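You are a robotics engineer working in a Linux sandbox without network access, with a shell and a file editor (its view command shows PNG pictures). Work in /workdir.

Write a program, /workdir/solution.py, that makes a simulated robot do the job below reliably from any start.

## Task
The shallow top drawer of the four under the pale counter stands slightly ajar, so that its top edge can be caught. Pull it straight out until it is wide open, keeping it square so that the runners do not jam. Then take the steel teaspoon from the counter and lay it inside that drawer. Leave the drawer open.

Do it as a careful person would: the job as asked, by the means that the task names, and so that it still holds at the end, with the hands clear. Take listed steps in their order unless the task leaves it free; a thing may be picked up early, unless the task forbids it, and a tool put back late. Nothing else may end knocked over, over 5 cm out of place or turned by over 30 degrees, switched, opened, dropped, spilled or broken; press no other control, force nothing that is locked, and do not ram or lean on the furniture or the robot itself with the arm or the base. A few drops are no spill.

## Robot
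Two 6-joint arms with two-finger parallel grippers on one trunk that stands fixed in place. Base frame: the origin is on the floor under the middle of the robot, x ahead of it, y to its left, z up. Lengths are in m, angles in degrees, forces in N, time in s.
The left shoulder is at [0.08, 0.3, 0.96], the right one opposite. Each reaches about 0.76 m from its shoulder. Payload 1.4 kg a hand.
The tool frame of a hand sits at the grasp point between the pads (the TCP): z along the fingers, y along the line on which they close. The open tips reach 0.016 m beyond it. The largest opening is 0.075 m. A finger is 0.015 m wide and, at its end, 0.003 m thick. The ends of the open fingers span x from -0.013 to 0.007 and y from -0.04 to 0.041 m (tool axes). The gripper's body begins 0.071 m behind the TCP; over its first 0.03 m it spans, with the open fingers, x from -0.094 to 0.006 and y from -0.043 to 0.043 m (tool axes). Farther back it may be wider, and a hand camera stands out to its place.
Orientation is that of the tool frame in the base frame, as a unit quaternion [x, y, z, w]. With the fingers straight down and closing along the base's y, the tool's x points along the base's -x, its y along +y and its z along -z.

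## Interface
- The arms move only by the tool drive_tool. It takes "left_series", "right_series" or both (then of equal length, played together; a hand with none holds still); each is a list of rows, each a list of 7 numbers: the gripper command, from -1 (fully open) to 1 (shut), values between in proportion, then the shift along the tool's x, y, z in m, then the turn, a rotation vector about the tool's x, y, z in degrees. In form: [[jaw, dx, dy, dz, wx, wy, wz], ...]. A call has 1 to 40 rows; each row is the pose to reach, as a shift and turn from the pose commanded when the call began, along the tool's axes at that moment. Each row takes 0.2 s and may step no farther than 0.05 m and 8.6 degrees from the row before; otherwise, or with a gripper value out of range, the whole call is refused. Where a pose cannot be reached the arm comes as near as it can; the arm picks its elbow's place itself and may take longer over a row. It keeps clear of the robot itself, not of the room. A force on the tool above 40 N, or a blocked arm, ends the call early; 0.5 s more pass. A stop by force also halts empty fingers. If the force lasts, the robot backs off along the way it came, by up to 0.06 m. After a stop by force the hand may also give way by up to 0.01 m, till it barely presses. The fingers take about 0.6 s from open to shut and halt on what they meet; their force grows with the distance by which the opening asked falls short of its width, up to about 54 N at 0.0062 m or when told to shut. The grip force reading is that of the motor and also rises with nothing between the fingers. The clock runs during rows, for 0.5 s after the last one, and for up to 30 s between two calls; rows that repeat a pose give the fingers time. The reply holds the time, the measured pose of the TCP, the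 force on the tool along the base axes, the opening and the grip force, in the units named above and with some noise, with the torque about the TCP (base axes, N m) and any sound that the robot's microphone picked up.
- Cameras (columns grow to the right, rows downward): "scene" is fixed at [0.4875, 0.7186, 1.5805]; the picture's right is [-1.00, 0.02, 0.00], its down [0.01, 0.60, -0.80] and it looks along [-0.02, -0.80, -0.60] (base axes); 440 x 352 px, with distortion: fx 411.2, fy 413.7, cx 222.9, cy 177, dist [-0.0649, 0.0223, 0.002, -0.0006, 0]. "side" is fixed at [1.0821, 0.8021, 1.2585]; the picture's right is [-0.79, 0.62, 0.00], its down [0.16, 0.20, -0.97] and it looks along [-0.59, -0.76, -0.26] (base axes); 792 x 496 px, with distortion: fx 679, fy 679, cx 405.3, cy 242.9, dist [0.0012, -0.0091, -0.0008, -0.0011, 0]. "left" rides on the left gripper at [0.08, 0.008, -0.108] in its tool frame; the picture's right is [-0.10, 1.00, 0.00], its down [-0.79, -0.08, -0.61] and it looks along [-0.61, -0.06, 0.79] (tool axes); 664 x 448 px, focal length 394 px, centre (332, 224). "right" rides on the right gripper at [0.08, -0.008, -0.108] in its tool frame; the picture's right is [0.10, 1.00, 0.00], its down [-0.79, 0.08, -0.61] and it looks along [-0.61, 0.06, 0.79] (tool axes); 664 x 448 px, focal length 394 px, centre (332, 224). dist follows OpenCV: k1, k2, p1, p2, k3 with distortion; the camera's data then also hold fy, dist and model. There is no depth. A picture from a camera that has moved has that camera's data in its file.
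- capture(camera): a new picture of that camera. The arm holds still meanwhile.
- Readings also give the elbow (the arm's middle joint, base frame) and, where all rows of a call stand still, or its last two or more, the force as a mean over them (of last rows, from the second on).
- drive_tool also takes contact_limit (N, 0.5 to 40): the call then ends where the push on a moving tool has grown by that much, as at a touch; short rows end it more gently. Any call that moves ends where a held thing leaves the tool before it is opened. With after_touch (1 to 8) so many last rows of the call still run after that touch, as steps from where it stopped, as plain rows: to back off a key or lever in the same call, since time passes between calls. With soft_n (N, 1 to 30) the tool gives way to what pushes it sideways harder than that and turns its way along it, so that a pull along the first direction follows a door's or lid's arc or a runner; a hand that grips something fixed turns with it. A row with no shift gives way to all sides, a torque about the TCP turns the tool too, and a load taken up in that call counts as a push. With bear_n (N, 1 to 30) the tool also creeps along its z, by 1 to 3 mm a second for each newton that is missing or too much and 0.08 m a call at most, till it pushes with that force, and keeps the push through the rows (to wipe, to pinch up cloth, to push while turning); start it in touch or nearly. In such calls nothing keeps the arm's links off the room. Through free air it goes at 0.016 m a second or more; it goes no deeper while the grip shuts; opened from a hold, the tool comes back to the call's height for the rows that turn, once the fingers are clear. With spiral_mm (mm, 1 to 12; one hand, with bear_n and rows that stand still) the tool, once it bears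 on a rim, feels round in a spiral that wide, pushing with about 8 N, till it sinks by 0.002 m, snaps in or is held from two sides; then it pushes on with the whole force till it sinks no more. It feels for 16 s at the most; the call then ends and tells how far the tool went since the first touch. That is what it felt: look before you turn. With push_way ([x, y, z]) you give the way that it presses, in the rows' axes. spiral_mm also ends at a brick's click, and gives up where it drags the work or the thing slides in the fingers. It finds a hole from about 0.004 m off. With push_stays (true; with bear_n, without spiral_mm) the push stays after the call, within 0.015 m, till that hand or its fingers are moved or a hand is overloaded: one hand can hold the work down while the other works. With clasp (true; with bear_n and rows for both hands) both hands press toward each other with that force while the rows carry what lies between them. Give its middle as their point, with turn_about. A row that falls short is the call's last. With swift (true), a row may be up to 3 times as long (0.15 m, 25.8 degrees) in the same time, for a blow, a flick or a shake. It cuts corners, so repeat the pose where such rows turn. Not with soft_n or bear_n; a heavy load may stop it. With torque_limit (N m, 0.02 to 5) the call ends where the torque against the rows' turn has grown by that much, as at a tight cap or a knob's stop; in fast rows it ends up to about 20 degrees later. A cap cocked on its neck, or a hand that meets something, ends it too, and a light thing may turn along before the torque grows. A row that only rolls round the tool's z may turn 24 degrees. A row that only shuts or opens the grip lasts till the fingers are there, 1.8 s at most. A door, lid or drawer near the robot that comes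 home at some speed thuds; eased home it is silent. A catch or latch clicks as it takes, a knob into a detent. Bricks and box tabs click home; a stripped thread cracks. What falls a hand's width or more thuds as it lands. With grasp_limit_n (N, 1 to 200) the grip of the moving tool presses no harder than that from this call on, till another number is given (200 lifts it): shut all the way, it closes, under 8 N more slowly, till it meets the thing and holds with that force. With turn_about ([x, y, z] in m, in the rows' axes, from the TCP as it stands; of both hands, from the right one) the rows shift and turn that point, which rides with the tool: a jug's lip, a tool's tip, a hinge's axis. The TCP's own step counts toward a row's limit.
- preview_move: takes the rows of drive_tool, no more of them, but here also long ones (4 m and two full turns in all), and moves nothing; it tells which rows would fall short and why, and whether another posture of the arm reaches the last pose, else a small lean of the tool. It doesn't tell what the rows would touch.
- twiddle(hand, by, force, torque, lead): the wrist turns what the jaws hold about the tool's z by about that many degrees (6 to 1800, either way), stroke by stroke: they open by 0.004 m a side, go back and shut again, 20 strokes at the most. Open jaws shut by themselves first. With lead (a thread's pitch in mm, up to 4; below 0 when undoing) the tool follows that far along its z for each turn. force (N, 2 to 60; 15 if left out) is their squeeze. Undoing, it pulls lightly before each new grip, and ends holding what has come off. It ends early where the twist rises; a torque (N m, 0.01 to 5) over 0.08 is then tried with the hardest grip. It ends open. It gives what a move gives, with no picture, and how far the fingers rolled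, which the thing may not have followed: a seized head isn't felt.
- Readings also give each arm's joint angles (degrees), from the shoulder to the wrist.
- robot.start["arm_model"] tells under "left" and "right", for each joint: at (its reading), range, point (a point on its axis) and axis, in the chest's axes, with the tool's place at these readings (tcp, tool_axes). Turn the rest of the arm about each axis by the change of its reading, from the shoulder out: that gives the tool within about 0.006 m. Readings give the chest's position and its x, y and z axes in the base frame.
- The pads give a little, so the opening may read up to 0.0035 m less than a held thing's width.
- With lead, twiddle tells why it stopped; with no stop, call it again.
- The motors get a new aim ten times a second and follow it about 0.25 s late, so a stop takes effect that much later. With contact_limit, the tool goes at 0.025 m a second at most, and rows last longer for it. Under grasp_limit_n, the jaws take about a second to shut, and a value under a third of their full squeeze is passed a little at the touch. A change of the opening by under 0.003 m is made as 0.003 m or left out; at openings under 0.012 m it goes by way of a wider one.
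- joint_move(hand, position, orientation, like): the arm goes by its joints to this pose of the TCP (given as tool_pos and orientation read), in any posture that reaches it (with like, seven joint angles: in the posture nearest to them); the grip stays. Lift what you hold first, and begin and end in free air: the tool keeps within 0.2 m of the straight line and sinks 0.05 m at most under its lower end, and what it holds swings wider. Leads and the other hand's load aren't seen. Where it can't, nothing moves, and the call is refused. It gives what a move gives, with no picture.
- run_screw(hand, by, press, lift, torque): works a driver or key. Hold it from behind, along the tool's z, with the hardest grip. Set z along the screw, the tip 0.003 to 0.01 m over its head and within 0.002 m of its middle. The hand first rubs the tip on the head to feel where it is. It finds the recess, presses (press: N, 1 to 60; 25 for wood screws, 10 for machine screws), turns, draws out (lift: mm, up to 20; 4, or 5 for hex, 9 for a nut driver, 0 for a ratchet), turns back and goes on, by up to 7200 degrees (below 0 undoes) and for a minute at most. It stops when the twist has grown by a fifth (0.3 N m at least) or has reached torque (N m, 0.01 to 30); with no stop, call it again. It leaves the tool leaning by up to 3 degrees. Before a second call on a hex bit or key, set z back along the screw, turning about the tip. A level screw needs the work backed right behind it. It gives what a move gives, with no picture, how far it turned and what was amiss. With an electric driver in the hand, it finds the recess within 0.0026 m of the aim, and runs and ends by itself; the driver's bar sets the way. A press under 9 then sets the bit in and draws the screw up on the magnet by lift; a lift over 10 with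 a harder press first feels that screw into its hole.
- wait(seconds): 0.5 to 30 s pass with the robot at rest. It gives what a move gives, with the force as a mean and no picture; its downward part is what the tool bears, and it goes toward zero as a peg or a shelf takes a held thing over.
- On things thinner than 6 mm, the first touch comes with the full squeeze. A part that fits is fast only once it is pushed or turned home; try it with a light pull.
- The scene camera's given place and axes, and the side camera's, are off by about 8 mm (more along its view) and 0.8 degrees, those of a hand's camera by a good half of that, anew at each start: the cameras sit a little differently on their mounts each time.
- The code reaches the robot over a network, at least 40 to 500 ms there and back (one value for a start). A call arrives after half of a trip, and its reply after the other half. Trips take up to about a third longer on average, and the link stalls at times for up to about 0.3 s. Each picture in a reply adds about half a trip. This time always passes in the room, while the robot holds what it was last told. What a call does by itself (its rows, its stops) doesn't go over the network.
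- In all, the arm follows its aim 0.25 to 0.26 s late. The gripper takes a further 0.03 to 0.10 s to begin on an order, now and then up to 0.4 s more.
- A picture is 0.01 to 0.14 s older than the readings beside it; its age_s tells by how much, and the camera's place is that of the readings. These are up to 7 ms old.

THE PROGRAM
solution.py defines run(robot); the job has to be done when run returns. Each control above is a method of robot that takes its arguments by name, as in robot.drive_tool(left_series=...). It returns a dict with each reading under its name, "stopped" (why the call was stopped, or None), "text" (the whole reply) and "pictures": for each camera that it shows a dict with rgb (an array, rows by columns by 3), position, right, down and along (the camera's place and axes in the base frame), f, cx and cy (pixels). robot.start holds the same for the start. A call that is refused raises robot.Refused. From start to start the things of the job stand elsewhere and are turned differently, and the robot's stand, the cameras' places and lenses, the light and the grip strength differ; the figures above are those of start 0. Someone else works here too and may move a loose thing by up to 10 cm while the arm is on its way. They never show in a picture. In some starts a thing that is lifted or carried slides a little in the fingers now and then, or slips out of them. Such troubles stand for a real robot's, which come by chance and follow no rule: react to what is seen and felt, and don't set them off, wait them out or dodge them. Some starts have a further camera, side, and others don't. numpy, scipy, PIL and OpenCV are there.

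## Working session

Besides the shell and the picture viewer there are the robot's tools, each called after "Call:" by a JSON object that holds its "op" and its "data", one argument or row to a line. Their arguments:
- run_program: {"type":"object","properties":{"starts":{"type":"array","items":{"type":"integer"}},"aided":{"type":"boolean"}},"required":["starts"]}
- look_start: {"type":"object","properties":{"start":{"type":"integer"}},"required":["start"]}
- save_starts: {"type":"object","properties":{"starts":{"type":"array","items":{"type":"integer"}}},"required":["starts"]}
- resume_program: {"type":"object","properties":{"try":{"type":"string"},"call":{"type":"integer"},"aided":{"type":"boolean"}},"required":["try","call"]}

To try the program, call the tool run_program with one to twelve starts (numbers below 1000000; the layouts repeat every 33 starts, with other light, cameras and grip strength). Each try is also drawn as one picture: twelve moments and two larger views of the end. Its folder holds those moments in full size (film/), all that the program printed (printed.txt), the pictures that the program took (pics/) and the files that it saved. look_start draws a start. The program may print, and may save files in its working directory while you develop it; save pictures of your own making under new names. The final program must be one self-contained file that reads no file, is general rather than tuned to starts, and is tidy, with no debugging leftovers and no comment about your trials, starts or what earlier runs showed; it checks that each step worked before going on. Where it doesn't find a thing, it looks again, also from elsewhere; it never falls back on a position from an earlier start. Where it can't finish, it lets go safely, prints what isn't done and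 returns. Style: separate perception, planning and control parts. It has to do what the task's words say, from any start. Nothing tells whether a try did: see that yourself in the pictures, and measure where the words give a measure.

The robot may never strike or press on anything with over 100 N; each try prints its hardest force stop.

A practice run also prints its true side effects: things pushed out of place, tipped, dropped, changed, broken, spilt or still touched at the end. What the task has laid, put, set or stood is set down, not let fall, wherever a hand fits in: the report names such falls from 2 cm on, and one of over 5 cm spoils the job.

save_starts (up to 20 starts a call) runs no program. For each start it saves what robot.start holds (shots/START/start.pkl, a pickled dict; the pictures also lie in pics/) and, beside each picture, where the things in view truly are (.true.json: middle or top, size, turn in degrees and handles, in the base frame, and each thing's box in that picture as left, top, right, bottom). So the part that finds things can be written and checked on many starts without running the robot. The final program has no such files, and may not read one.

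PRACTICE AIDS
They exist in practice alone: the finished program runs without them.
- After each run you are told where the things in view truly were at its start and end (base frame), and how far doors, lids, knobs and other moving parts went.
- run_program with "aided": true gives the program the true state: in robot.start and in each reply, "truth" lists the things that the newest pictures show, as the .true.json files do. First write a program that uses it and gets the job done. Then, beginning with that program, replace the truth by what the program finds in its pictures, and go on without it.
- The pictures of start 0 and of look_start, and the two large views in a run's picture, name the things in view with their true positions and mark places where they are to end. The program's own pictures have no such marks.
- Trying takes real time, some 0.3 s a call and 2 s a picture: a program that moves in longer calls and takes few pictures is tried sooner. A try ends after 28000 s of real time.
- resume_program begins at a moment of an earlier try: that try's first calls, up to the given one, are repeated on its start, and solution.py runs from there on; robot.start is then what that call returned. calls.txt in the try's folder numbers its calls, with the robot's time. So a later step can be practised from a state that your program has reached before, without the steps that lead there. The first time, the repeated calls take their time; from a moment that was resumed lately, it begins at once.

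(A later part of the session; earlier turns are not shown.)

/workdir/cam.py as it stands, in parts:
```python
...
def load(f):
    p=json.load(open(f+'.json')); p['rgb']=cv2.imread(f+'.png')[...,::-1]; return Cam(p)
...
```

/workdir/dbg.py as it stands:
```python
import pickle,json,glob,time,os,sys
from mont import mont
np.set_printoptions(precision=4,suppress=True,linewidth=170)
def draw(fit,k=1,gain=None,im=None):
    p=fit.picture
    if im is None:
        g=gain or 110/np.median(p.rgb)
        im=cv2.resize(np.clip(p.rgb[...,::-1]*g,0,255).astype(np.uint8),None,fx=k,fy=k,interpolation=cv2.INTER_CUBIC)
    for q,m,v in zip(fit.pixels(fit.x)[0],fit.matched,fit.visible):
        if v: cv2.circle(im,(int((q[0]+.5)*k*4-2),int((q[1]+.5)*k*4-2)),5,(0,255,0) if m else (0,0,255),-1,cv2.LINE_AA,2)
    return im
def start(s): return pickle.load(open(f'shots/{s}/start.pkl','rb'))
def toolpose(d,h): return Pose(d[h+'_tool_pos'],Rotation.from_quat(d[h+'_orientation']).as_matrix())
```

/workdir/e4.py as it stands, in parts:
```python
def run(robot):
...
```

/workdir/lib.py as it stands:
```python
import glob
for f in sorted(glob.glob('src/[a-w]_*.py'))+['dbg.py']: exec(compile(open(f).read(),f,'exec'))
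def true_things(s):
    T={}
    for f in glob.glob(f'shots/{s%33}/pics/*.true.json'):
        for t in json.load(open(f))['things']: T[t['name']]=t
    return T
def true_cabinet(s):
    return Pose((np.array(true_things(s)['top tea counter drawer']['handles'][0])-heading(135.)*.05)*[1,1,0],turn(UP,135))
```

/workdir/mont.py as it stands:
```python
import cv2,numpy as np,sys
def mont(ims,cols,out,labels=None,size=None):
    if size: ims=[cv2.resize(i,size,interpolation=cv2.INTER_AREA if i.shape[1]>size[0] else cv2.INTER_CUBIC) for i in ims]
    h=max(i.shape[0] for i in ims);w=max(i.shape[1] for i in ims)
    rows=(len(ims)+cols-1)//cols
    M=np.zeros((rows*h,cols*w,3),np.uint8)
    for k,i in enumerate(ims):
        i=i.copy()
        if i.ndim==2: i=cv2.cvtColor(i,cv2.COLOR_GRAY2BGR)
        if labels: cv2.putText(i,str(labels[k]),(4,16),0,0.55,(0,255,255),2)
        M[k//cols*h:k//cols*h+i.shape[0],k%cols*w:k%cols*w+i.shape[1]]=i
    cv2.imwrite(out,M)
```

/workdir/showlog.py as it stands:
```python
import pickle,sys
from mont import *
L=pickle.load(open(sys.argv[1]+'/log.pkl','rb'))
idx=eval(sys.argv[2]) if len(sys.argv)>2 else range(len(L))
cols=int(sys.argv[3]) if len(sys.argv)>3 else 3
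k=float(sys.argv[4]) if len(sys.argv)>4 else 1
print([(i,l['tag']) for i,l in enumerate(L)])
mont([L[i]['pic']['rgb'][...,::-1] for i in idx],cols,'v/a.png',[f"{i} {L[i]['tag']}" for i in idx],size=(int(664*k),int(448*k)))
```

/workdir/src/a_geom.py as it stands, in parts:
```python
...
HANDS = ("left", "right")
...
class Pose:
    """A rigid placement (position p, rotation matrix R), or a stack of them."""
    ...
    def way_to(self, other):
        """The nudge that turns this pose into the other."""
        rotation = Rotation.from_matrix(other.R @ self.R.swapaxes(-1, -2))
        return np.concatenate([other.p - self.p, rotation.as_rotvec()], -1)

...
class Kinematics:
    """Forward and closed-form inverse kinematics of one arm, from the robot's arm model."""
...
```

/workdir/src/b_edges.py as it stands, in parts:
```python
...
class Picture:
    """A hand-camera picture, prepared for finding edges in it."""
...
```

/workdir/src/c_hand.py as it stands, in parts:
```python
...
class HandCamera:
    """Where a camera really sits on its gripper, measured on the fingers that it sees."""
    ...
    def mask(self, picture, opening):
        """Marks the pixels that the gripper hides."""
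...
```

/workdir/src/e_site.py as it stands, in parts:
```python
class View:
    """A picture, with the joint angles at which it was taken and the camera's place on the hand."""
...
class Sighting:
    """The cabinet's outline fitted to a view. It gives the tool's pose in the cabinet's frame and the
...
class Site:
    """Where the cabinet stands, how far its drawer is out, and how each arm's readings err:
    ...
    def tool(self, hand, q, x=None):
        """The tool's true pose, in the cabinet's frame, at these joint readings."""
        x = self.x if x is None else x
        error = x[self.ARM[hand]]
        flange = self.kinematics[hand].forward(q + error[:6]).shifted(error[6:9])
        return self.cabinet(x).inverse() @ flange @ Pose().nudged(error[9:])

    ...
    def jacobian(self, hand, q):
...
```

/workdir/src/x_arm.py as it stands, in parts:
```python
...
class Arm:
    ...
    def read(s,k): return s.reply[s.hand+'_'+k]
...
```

```bash
cd /workdir; wc -l src/*; head -48 runs/006_start7/printed.txt; python showlog.py runs/006_start7 "range(19)" 4 0.7
```

```text
  148 src/a_geom.py
  157 src/b_edges.py
   69 src/c_hand.py
   78 src/d_cabinet.py
  176 src/e_site.py
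    8 src/f_things.py
  164 src/p_plan.py
   89 src/r_arm.py
   83 src/s_job.py
   44 src/x_arm.py
   45 src/y_dev.py
 1061 total
  l t 3.4 n 7 at [0.3637 0.3003 1.0749] q [-0. -3. 86. 72. 90. -0.] F [5.0, -0.6, 4.6] op 0.075 0.1  
  r t 5.5 n 7 at [ 0.3654 -0.3006  1.076 ] q [-0. -2. 86. 72. 90. -0.] F [3.7, 0.3, 3.8] op 0.075 0.0  
  l t 7.5 n 6 at [0.3241 0.4522 1.0767] q [-30.  -3.  86.  72.  90.   0.] F [1.8, -0.1, 1.0] op 0.075 0.0  
  l t 12.7 n 5 at [0.361  0.3261 1.0752] q [-5. -3. 87. 72. 90.  0.] F [0.7, 1.7, -1.6] op 0.075 0.1  
  l t 16.1 n 6 at [0.4683 0.1327 1.0813] q [25. -3. 86. 72. 90.  0.] F [-4.9, 2.1, -6.7] op 0.075 0.0  
  l t 18.2 n 7 at [0.2882 0.0878 1.0185] q [27. 37. 49. 67. 89. -0.] F [-11.5, 6.0, -6.4] op 0.075 0.1  
  look 2 cal innov [-5.3  0.2  1.1] [-0.7 -0.6 -0. ] share 0.97 205 open 0.0508
  l t 21.0 n 3 at [0.2279 0.0665 0.9735] q [27. 46. 45. 57. 88.  0.] F [-11.3, 4.2, -3.9] op 0.075 0.1  
  look 3 cal innov [-1.8  2.9 -0.6] [-0.  -0.3 -0.3] share 0.94 170 open 0.0508
  l t 25.1 n 10 at [0.4546 0.1287 1.0784] q [25. -3. 87. 70. 89. -0.] F [3.0, -2.6, 4.1] op 0.075 0.0  
  r t 27.2 n 7 at [0.1283 0.2612 1.0307] q [19. 28. 59. 68. 90.  0.] F [-6.4, -2.7, -3.3] op 0.075 0.0  
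  look 4 cal innov [-4.8  1.   6.1] [-2.2  1.3  1.7] share 0.82 153 open 0.0507
  r t 31.1 n 4 at [0.1171 0.167  0.9799] q [22. 50. 36. 66. 90.  1.] F [-8.3, -3.1, -2.6] op 0.075 0.1  
  look 5 cal innov [-1.1  0.1 -1.5] [ 0.2 -0.   0. ] share 0.74 122 open 0.0507
  r t 36.0 n 15 at [0.0299 0.5579 1.0827] q [-24.  -3.  86.  71.  91.   1.] F [0.2, 0.5, -0.8] op 0.075 0.0  
  l t 37.2 n 1 at [0.4568 0.1289 1.0769] q [25. -3. 87. 70. 89. -0.] F [2.6, -0.6, 1.9] op 0.046 0.1  
  l t 41.3 n 17 at [0.1287 0.0307 0.8438] q [ 22.  56.  88. -30.  87.  81.] F [-5.6, 1.5, 3.3] op 0.046 0.0  
  look 6 pull innov [-4.1  1.9 -3.1] [ 0.3 -0.5 -0.2] share 0.88 90 open 0.0507
  l t 43.8 n 3 at [0.0803 0.0116 0.8234] q [ 22.  69.  67. -24.  87.  81.] F [-8.3, 3.1, 3.1] op 0.046 0.1  
  l t 44.7 n 1 at [0.0812 0.0111 0.8214] q [ 22.  69.  67. -23.  87.  81.] F [-1.4, 0.4, 2.6] op 0.046 0.1  
  look 7 pull innov [-1.7 -0.3 -1. ] [ 0.  -0.2 -0.1] share 0.91 79 open 0.0506
  l t 47.5 n 5 at [ 0.0498 -0.001   0.8021] q [ 22.  82.  44. -13.  87.  81.] F [-11.5, 5.3, 3.3] op 0.046 0.2  
  l t 49.3 n 1 at [ 0.0488 -0.0013  0.8042] q [ 22.  82.  43. -12.  87.  81.] F [-7.9, 3.5, 2.9] op 0.0112 56.4  
  l t 57.1 n 35 at [ 0.4584 -0.0073  0.797 ] q [-15.  39. 153. -73.  55.  63.] F [5.7, -1.3, -2.2] op 0.0114 57.1  
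  l t 58.2 n 1 at [ 0.4606 -0.0005  0.7967] q [-15.  39. 154. -73.  55.  63.] F [1.6, -0.2, -3.1] op 0.0464 0.1  
  l t 59.9 n 4 at [0.5019 0.0162 0.8209] q [-22.  29. 163. -69.  48.  59.] F [2.0, -1.9, -6.0] op 0.0464 0.1  
  look 8 pull innov [-0.1  1.4  4.4] [0.1 0.  0.2] share 0.82 40 open 0.4666
  l t 65.3 n 18 at [0.462  0.1292 1.0801] q [25. -4. 88. 71. 90. -0.] F [2.6, -0.6, -0.3] op 0.0464 0.2  
opening 0.46660136334420427 0.4602
  r t 66.7 n 3 at [0.045  0.4779 1.0773] q [-11.   5.  78.  74.  90.   2.] F [-6.6, 0.3, -4.8] op 0.075 0.1  
  look 9 none
  r t 69.9 n 7 at [0.0435 0.2973 1.0802] q [ 8. 30. 46. 74. 91.  2.] F [-9.4, -1.6, -7.3] op 0.075 0.0  
  look 10 none
spoon [-0.0412  0.1662  0.91  ] -114.0 r 0.612 ('right', np.float64(-116.0), np.float64(42.5), np.float64(0.8))
  r t 72.7 n 5 at [-0.0166  0.2177  0.9925] q [ 6. 39. 58. 43. 83. -8.] F [2.6, 0.6, 3.1] op 0.075 0.2  
  look 11 hover innov [-1.1 -1.2 -0. ] [ 0.  -0.2  0.2] share 0.73 38 open 0.4666
  r t 74.8 n 1 at [-0.0171  0.2164  0.9924] q [ 6. 39. 58. 43. 83. -8.] F [-0.3, -0.1, 0.2] op 0.0499 0.2  
  look 12 hover innov [-0.7 -0.4 -0. ] [ 0.  -0.1  0.1] share 0.71 49 open 0.4666
spoon [-0.0469  0.2539  0.91  ] -111.0 r 0.545 ('right', np.float64(-117.0), np.float64(30.0), np.float64(0.2))
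  r t 77.5 n 3 at [-0.0262  0.3001  0.9756] q [  0.  37.  59.  58.  82. -14.] F [9.4, 0.3, 3.8] op 0.0499 0.0  
  look 13 none
  r t 79.4 n 1 at [-0.0258  0.3005  0.9751] q [  0.  37.  59.  58.  82. -14.] F [6.4, 0.5, 1.7] op 0.0499 0.1  
  look 14 hover innov [-0.1  0.1  0.1] [-0.   0.1  0. ] share 0.62 28 open 0.4666
  r t 82.1 n 3 at [-0.0383  0.2693  0.9589] q [  1.  46.  48.  59.  82. -13.] F [-12.3, -0.9, -3.6] op 0.0499 0.0  
  r t 83.0 n 1 at [-0.0405  0.267   0.9518] q [  1.  47.  47.  59.  82. -13.] F [2.8, -0.2, 1.4] op 0.0499 0.0  
  look 15 grasp innov [-2.6  0.1 -0.4] [-0.  0.  0.] share 0.68 28 open 0.4665
goal [-0.0444  0.2588  0.9265]
  r t 85.8 n 5 at [-0.0447  0.2571  0.9305] q [  2.  49.  49.  55.  82. -13.] F [-9.2, 0.0, -1.0] op 0.0499 0.2  
[(0, ''), (1, ''), (2, 'cal'), (3, 'cal'), (4, 'cal'), (5, 'cal'), (6, 'pull'), (7, 'pull'), (8, 'pull'), (9, 'over'), (10, 'over'), (11, 'hover'), (12, 'hover'), (13, 'hover'), (14, 'hover'), (15, 'grasp'), (16, 'grasp'), (17, 'grasp'), (18, 'held')]
```

View /workdir/v/a.png

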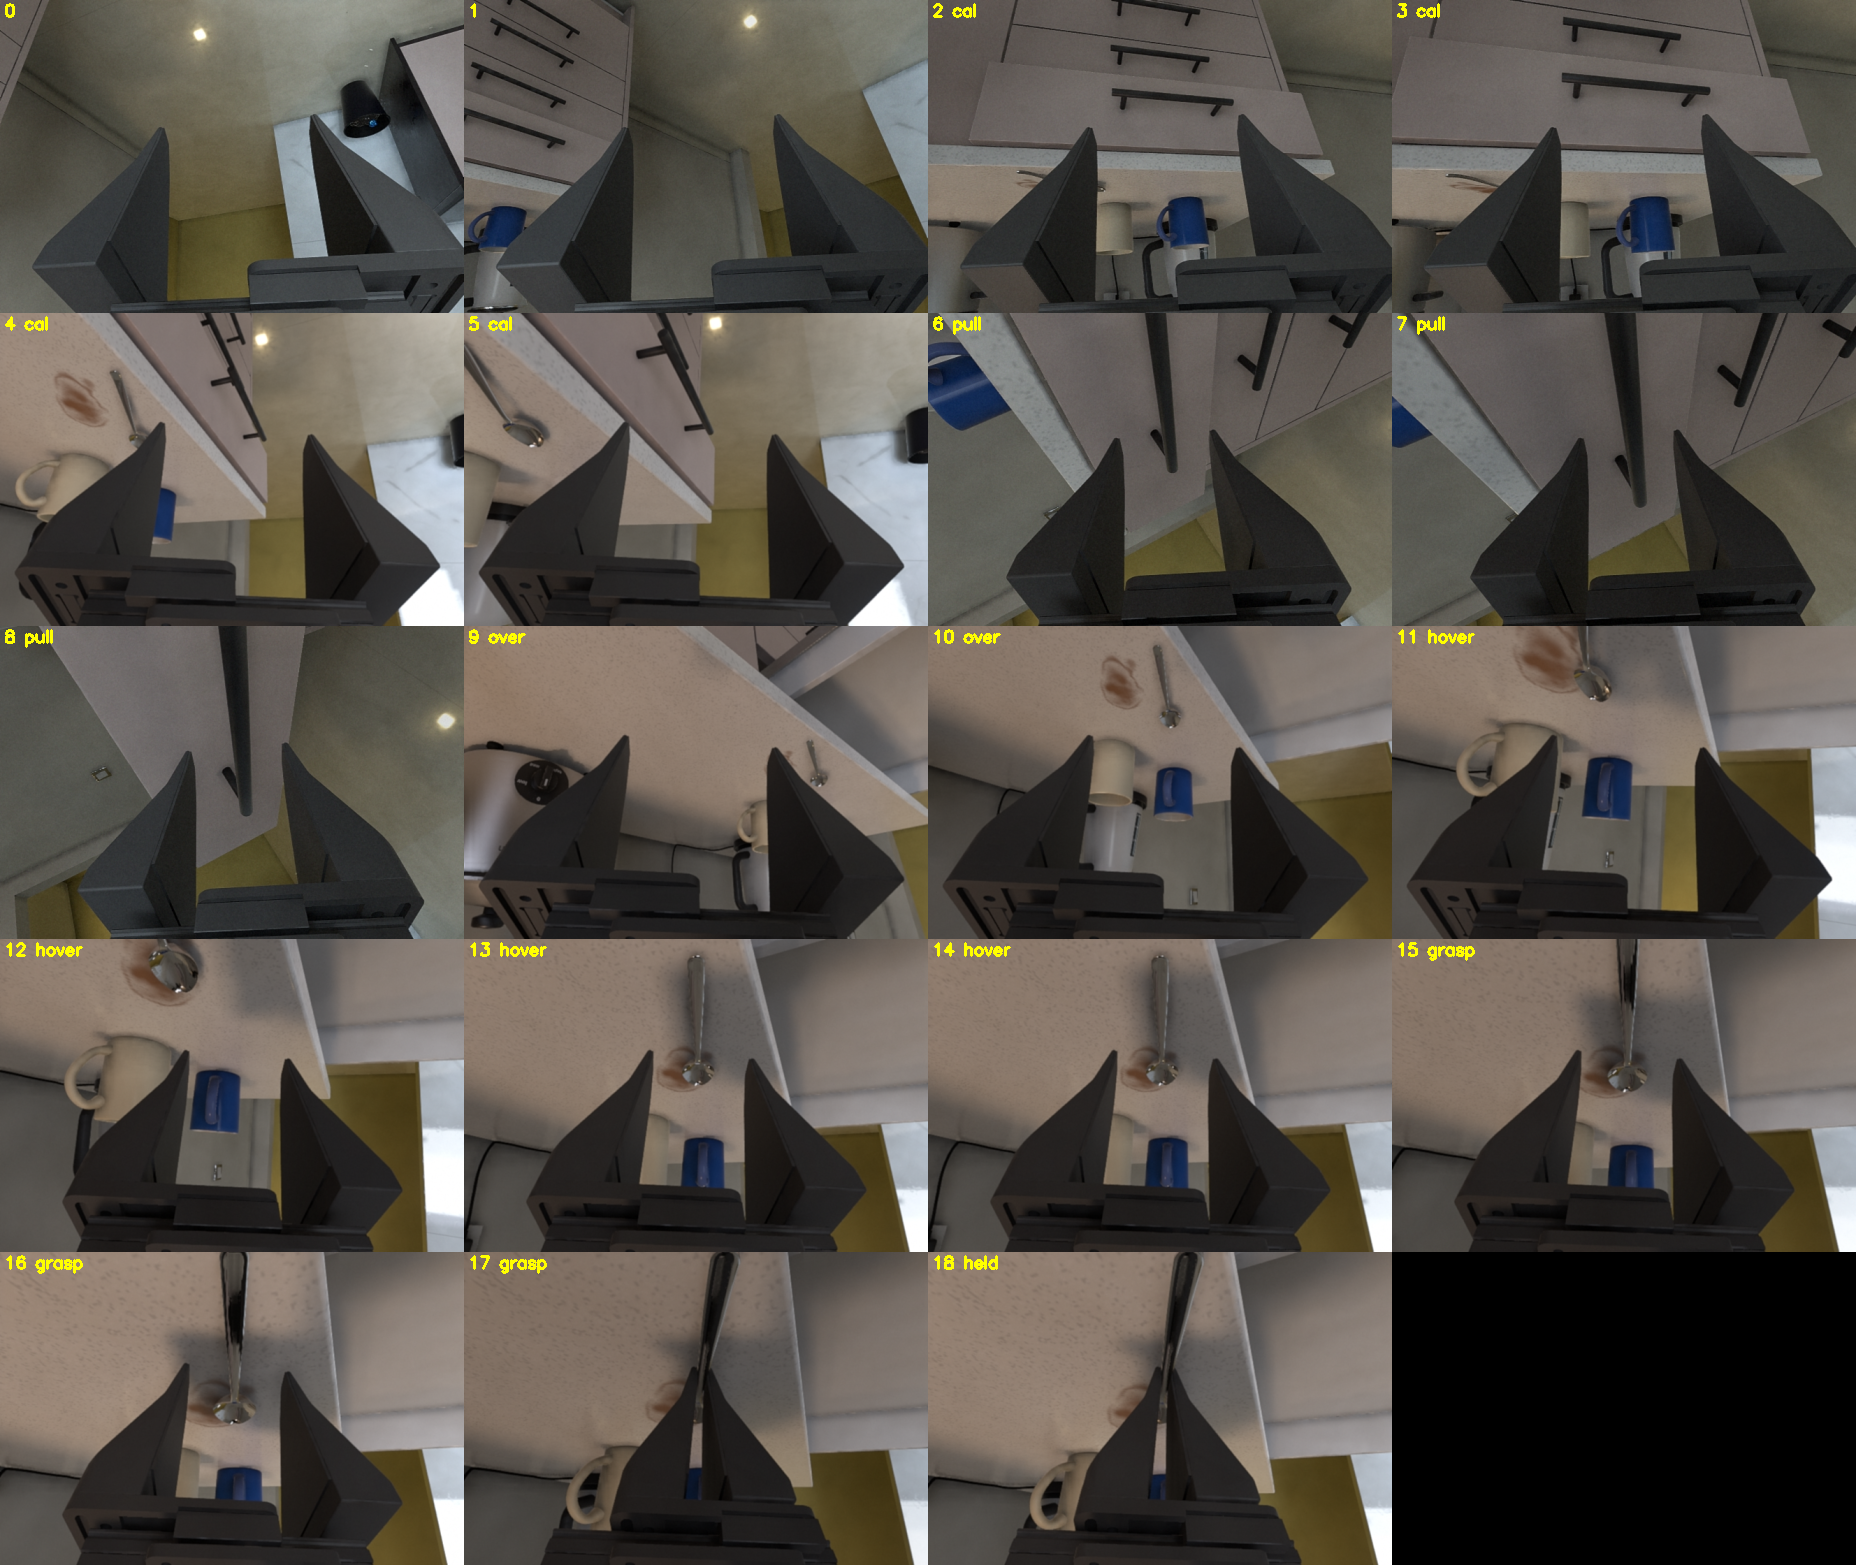

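```bash
cd /workdir; cat >> lib.py <<'EOF'
def load_run(run):
    s=int(run.rstrip('/').split('start')[-1]);d=start(s%33)
    K={h:Kinematics(d['arm_model'][h],Pose(d['chest position'])) for h in HANDS}
    return s,pickle.load(open(run+'/log.pkl','rb')),Site(K)
def view_of(l,site=None):
    p=Picture(l['pic']);c=HandCamera(p,Pose());c.mount=Pose(*l['mount']);c.mask(p,l['opening'])
    if site: site.x,site.covariance=l['x'].copy(),l['P'].copy()
    return View(l['hand'],p,l['q'],c.mount)
EOF
cat > t13.py <<'EOF'
exec(open('lib.py').read())
s,L,site=load_run(sys.argv[1]);ims=[]
for i in eval(sys.argv[2]):
    v=view_of(L[i]);site.x,site.covariance=L[i-1]['x'],L[i-1]['P']
    H=site.jacobian(v.hand,v.joints);T=site.tool(v.hand,v.joints)
    seen=Sighting(v,T,site.opening,H@site.covariance@H.T+site.UNMODELLED);w=T.way_to(seen.tool)
    print(i,(w[:3]*1e3).round(1),np.degrees(w[3:]).round(1),round(seen.share,2),seen.count,L[i]['mount'][0])
    ims.append(draw(seen.fit))
mont(ims,min(3,len(ims)),'v/a.png')
EOF
python t13.py runs/006_start7 "[4,5,9,10,13,8]"
```

```text
4 [-4.8  1.   6.1] [-2.2  1.3  1.7] 0.82 153 [ 0.0761 -0.0104 -0.11  ]
5 [-1.1  0.1 -1.5] [ 0.2 -0.   0. ] 0.74 122 [ 0.0761 -0.0104 -0.11  ]
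9 [ 0.1  0.5 -0.8] [-0.   0.  -0.2] 0.59 48 [ 0.0761 -0.0104 -0.11  ]
10 [0.8 0.1 0.1] [-0.2  0.1 -0.1] 0.59 35 [ 0.0761 -0.0104 -0.11  ]
13 [-0.1  0.   0. ] [-0.   0.1  0. ] 0.6 27 [ 0.0761 -0.0104 -0.11  ]
8 [ 0.  -0.1 -0.1] [ 0. -0.  0.] 0.0 0 [ 0.076   0.0053 -0.1064]
```

View /workdir/v/a.png

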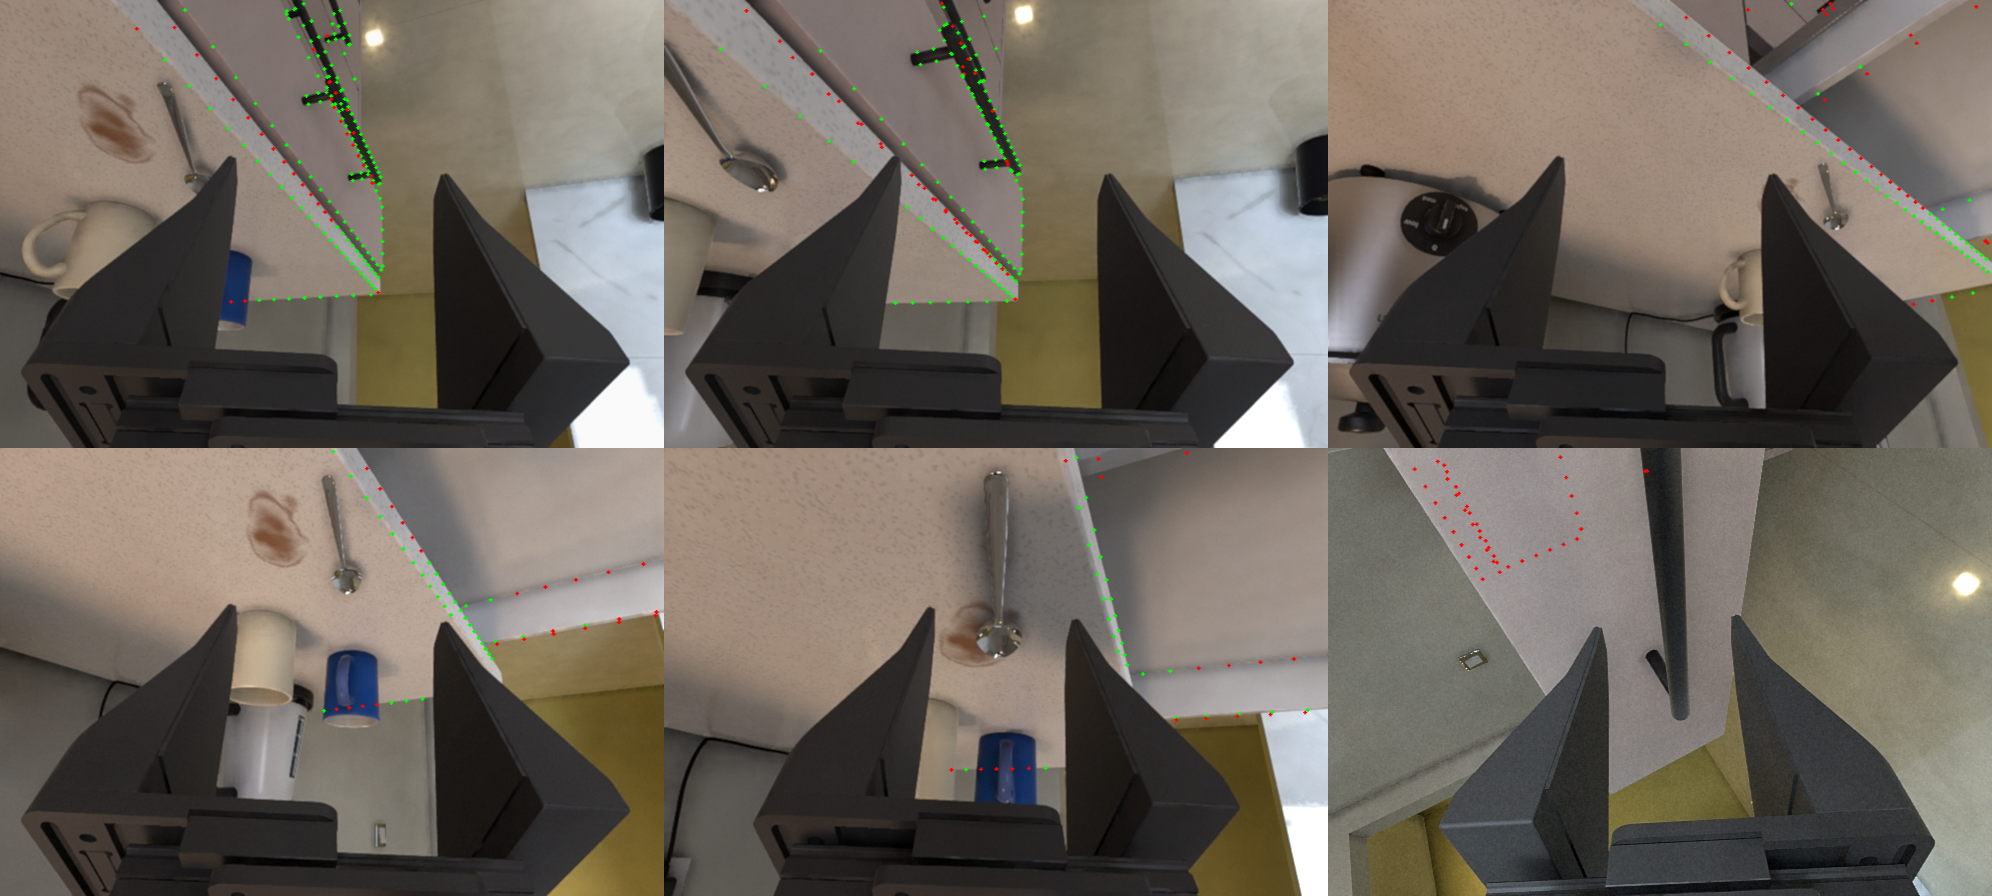

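```bash
cd /workdir; python - <<'EOF'
exec(open('lib.py').read())
s,L,site=load_run('runs/006_start7');ims=[]
for i,(x0,y0) in ((5,(150,90)),(9,(400,50)),(10,(400,100)),(9,(480,140))):
    v=view_of(L[i]);site.x,site.covariance=L[i-1]['x'],L[i-1]['P']
    H=site.jacobian(v.hand,v.joints);T=site.tool(v.hand,v.joints)
    seen=Sighting(v,T,site.opening,H@site.covariance@H.T+site.UNMODELLED)
    im=draw(seen.fit,k=4,gain=1.3);ims.append(im[y0*4:y0*4+520,x0*4:x0*4+736])
mont(ims,2,'v/a.png')
EOF
```

```text
(no output)
```

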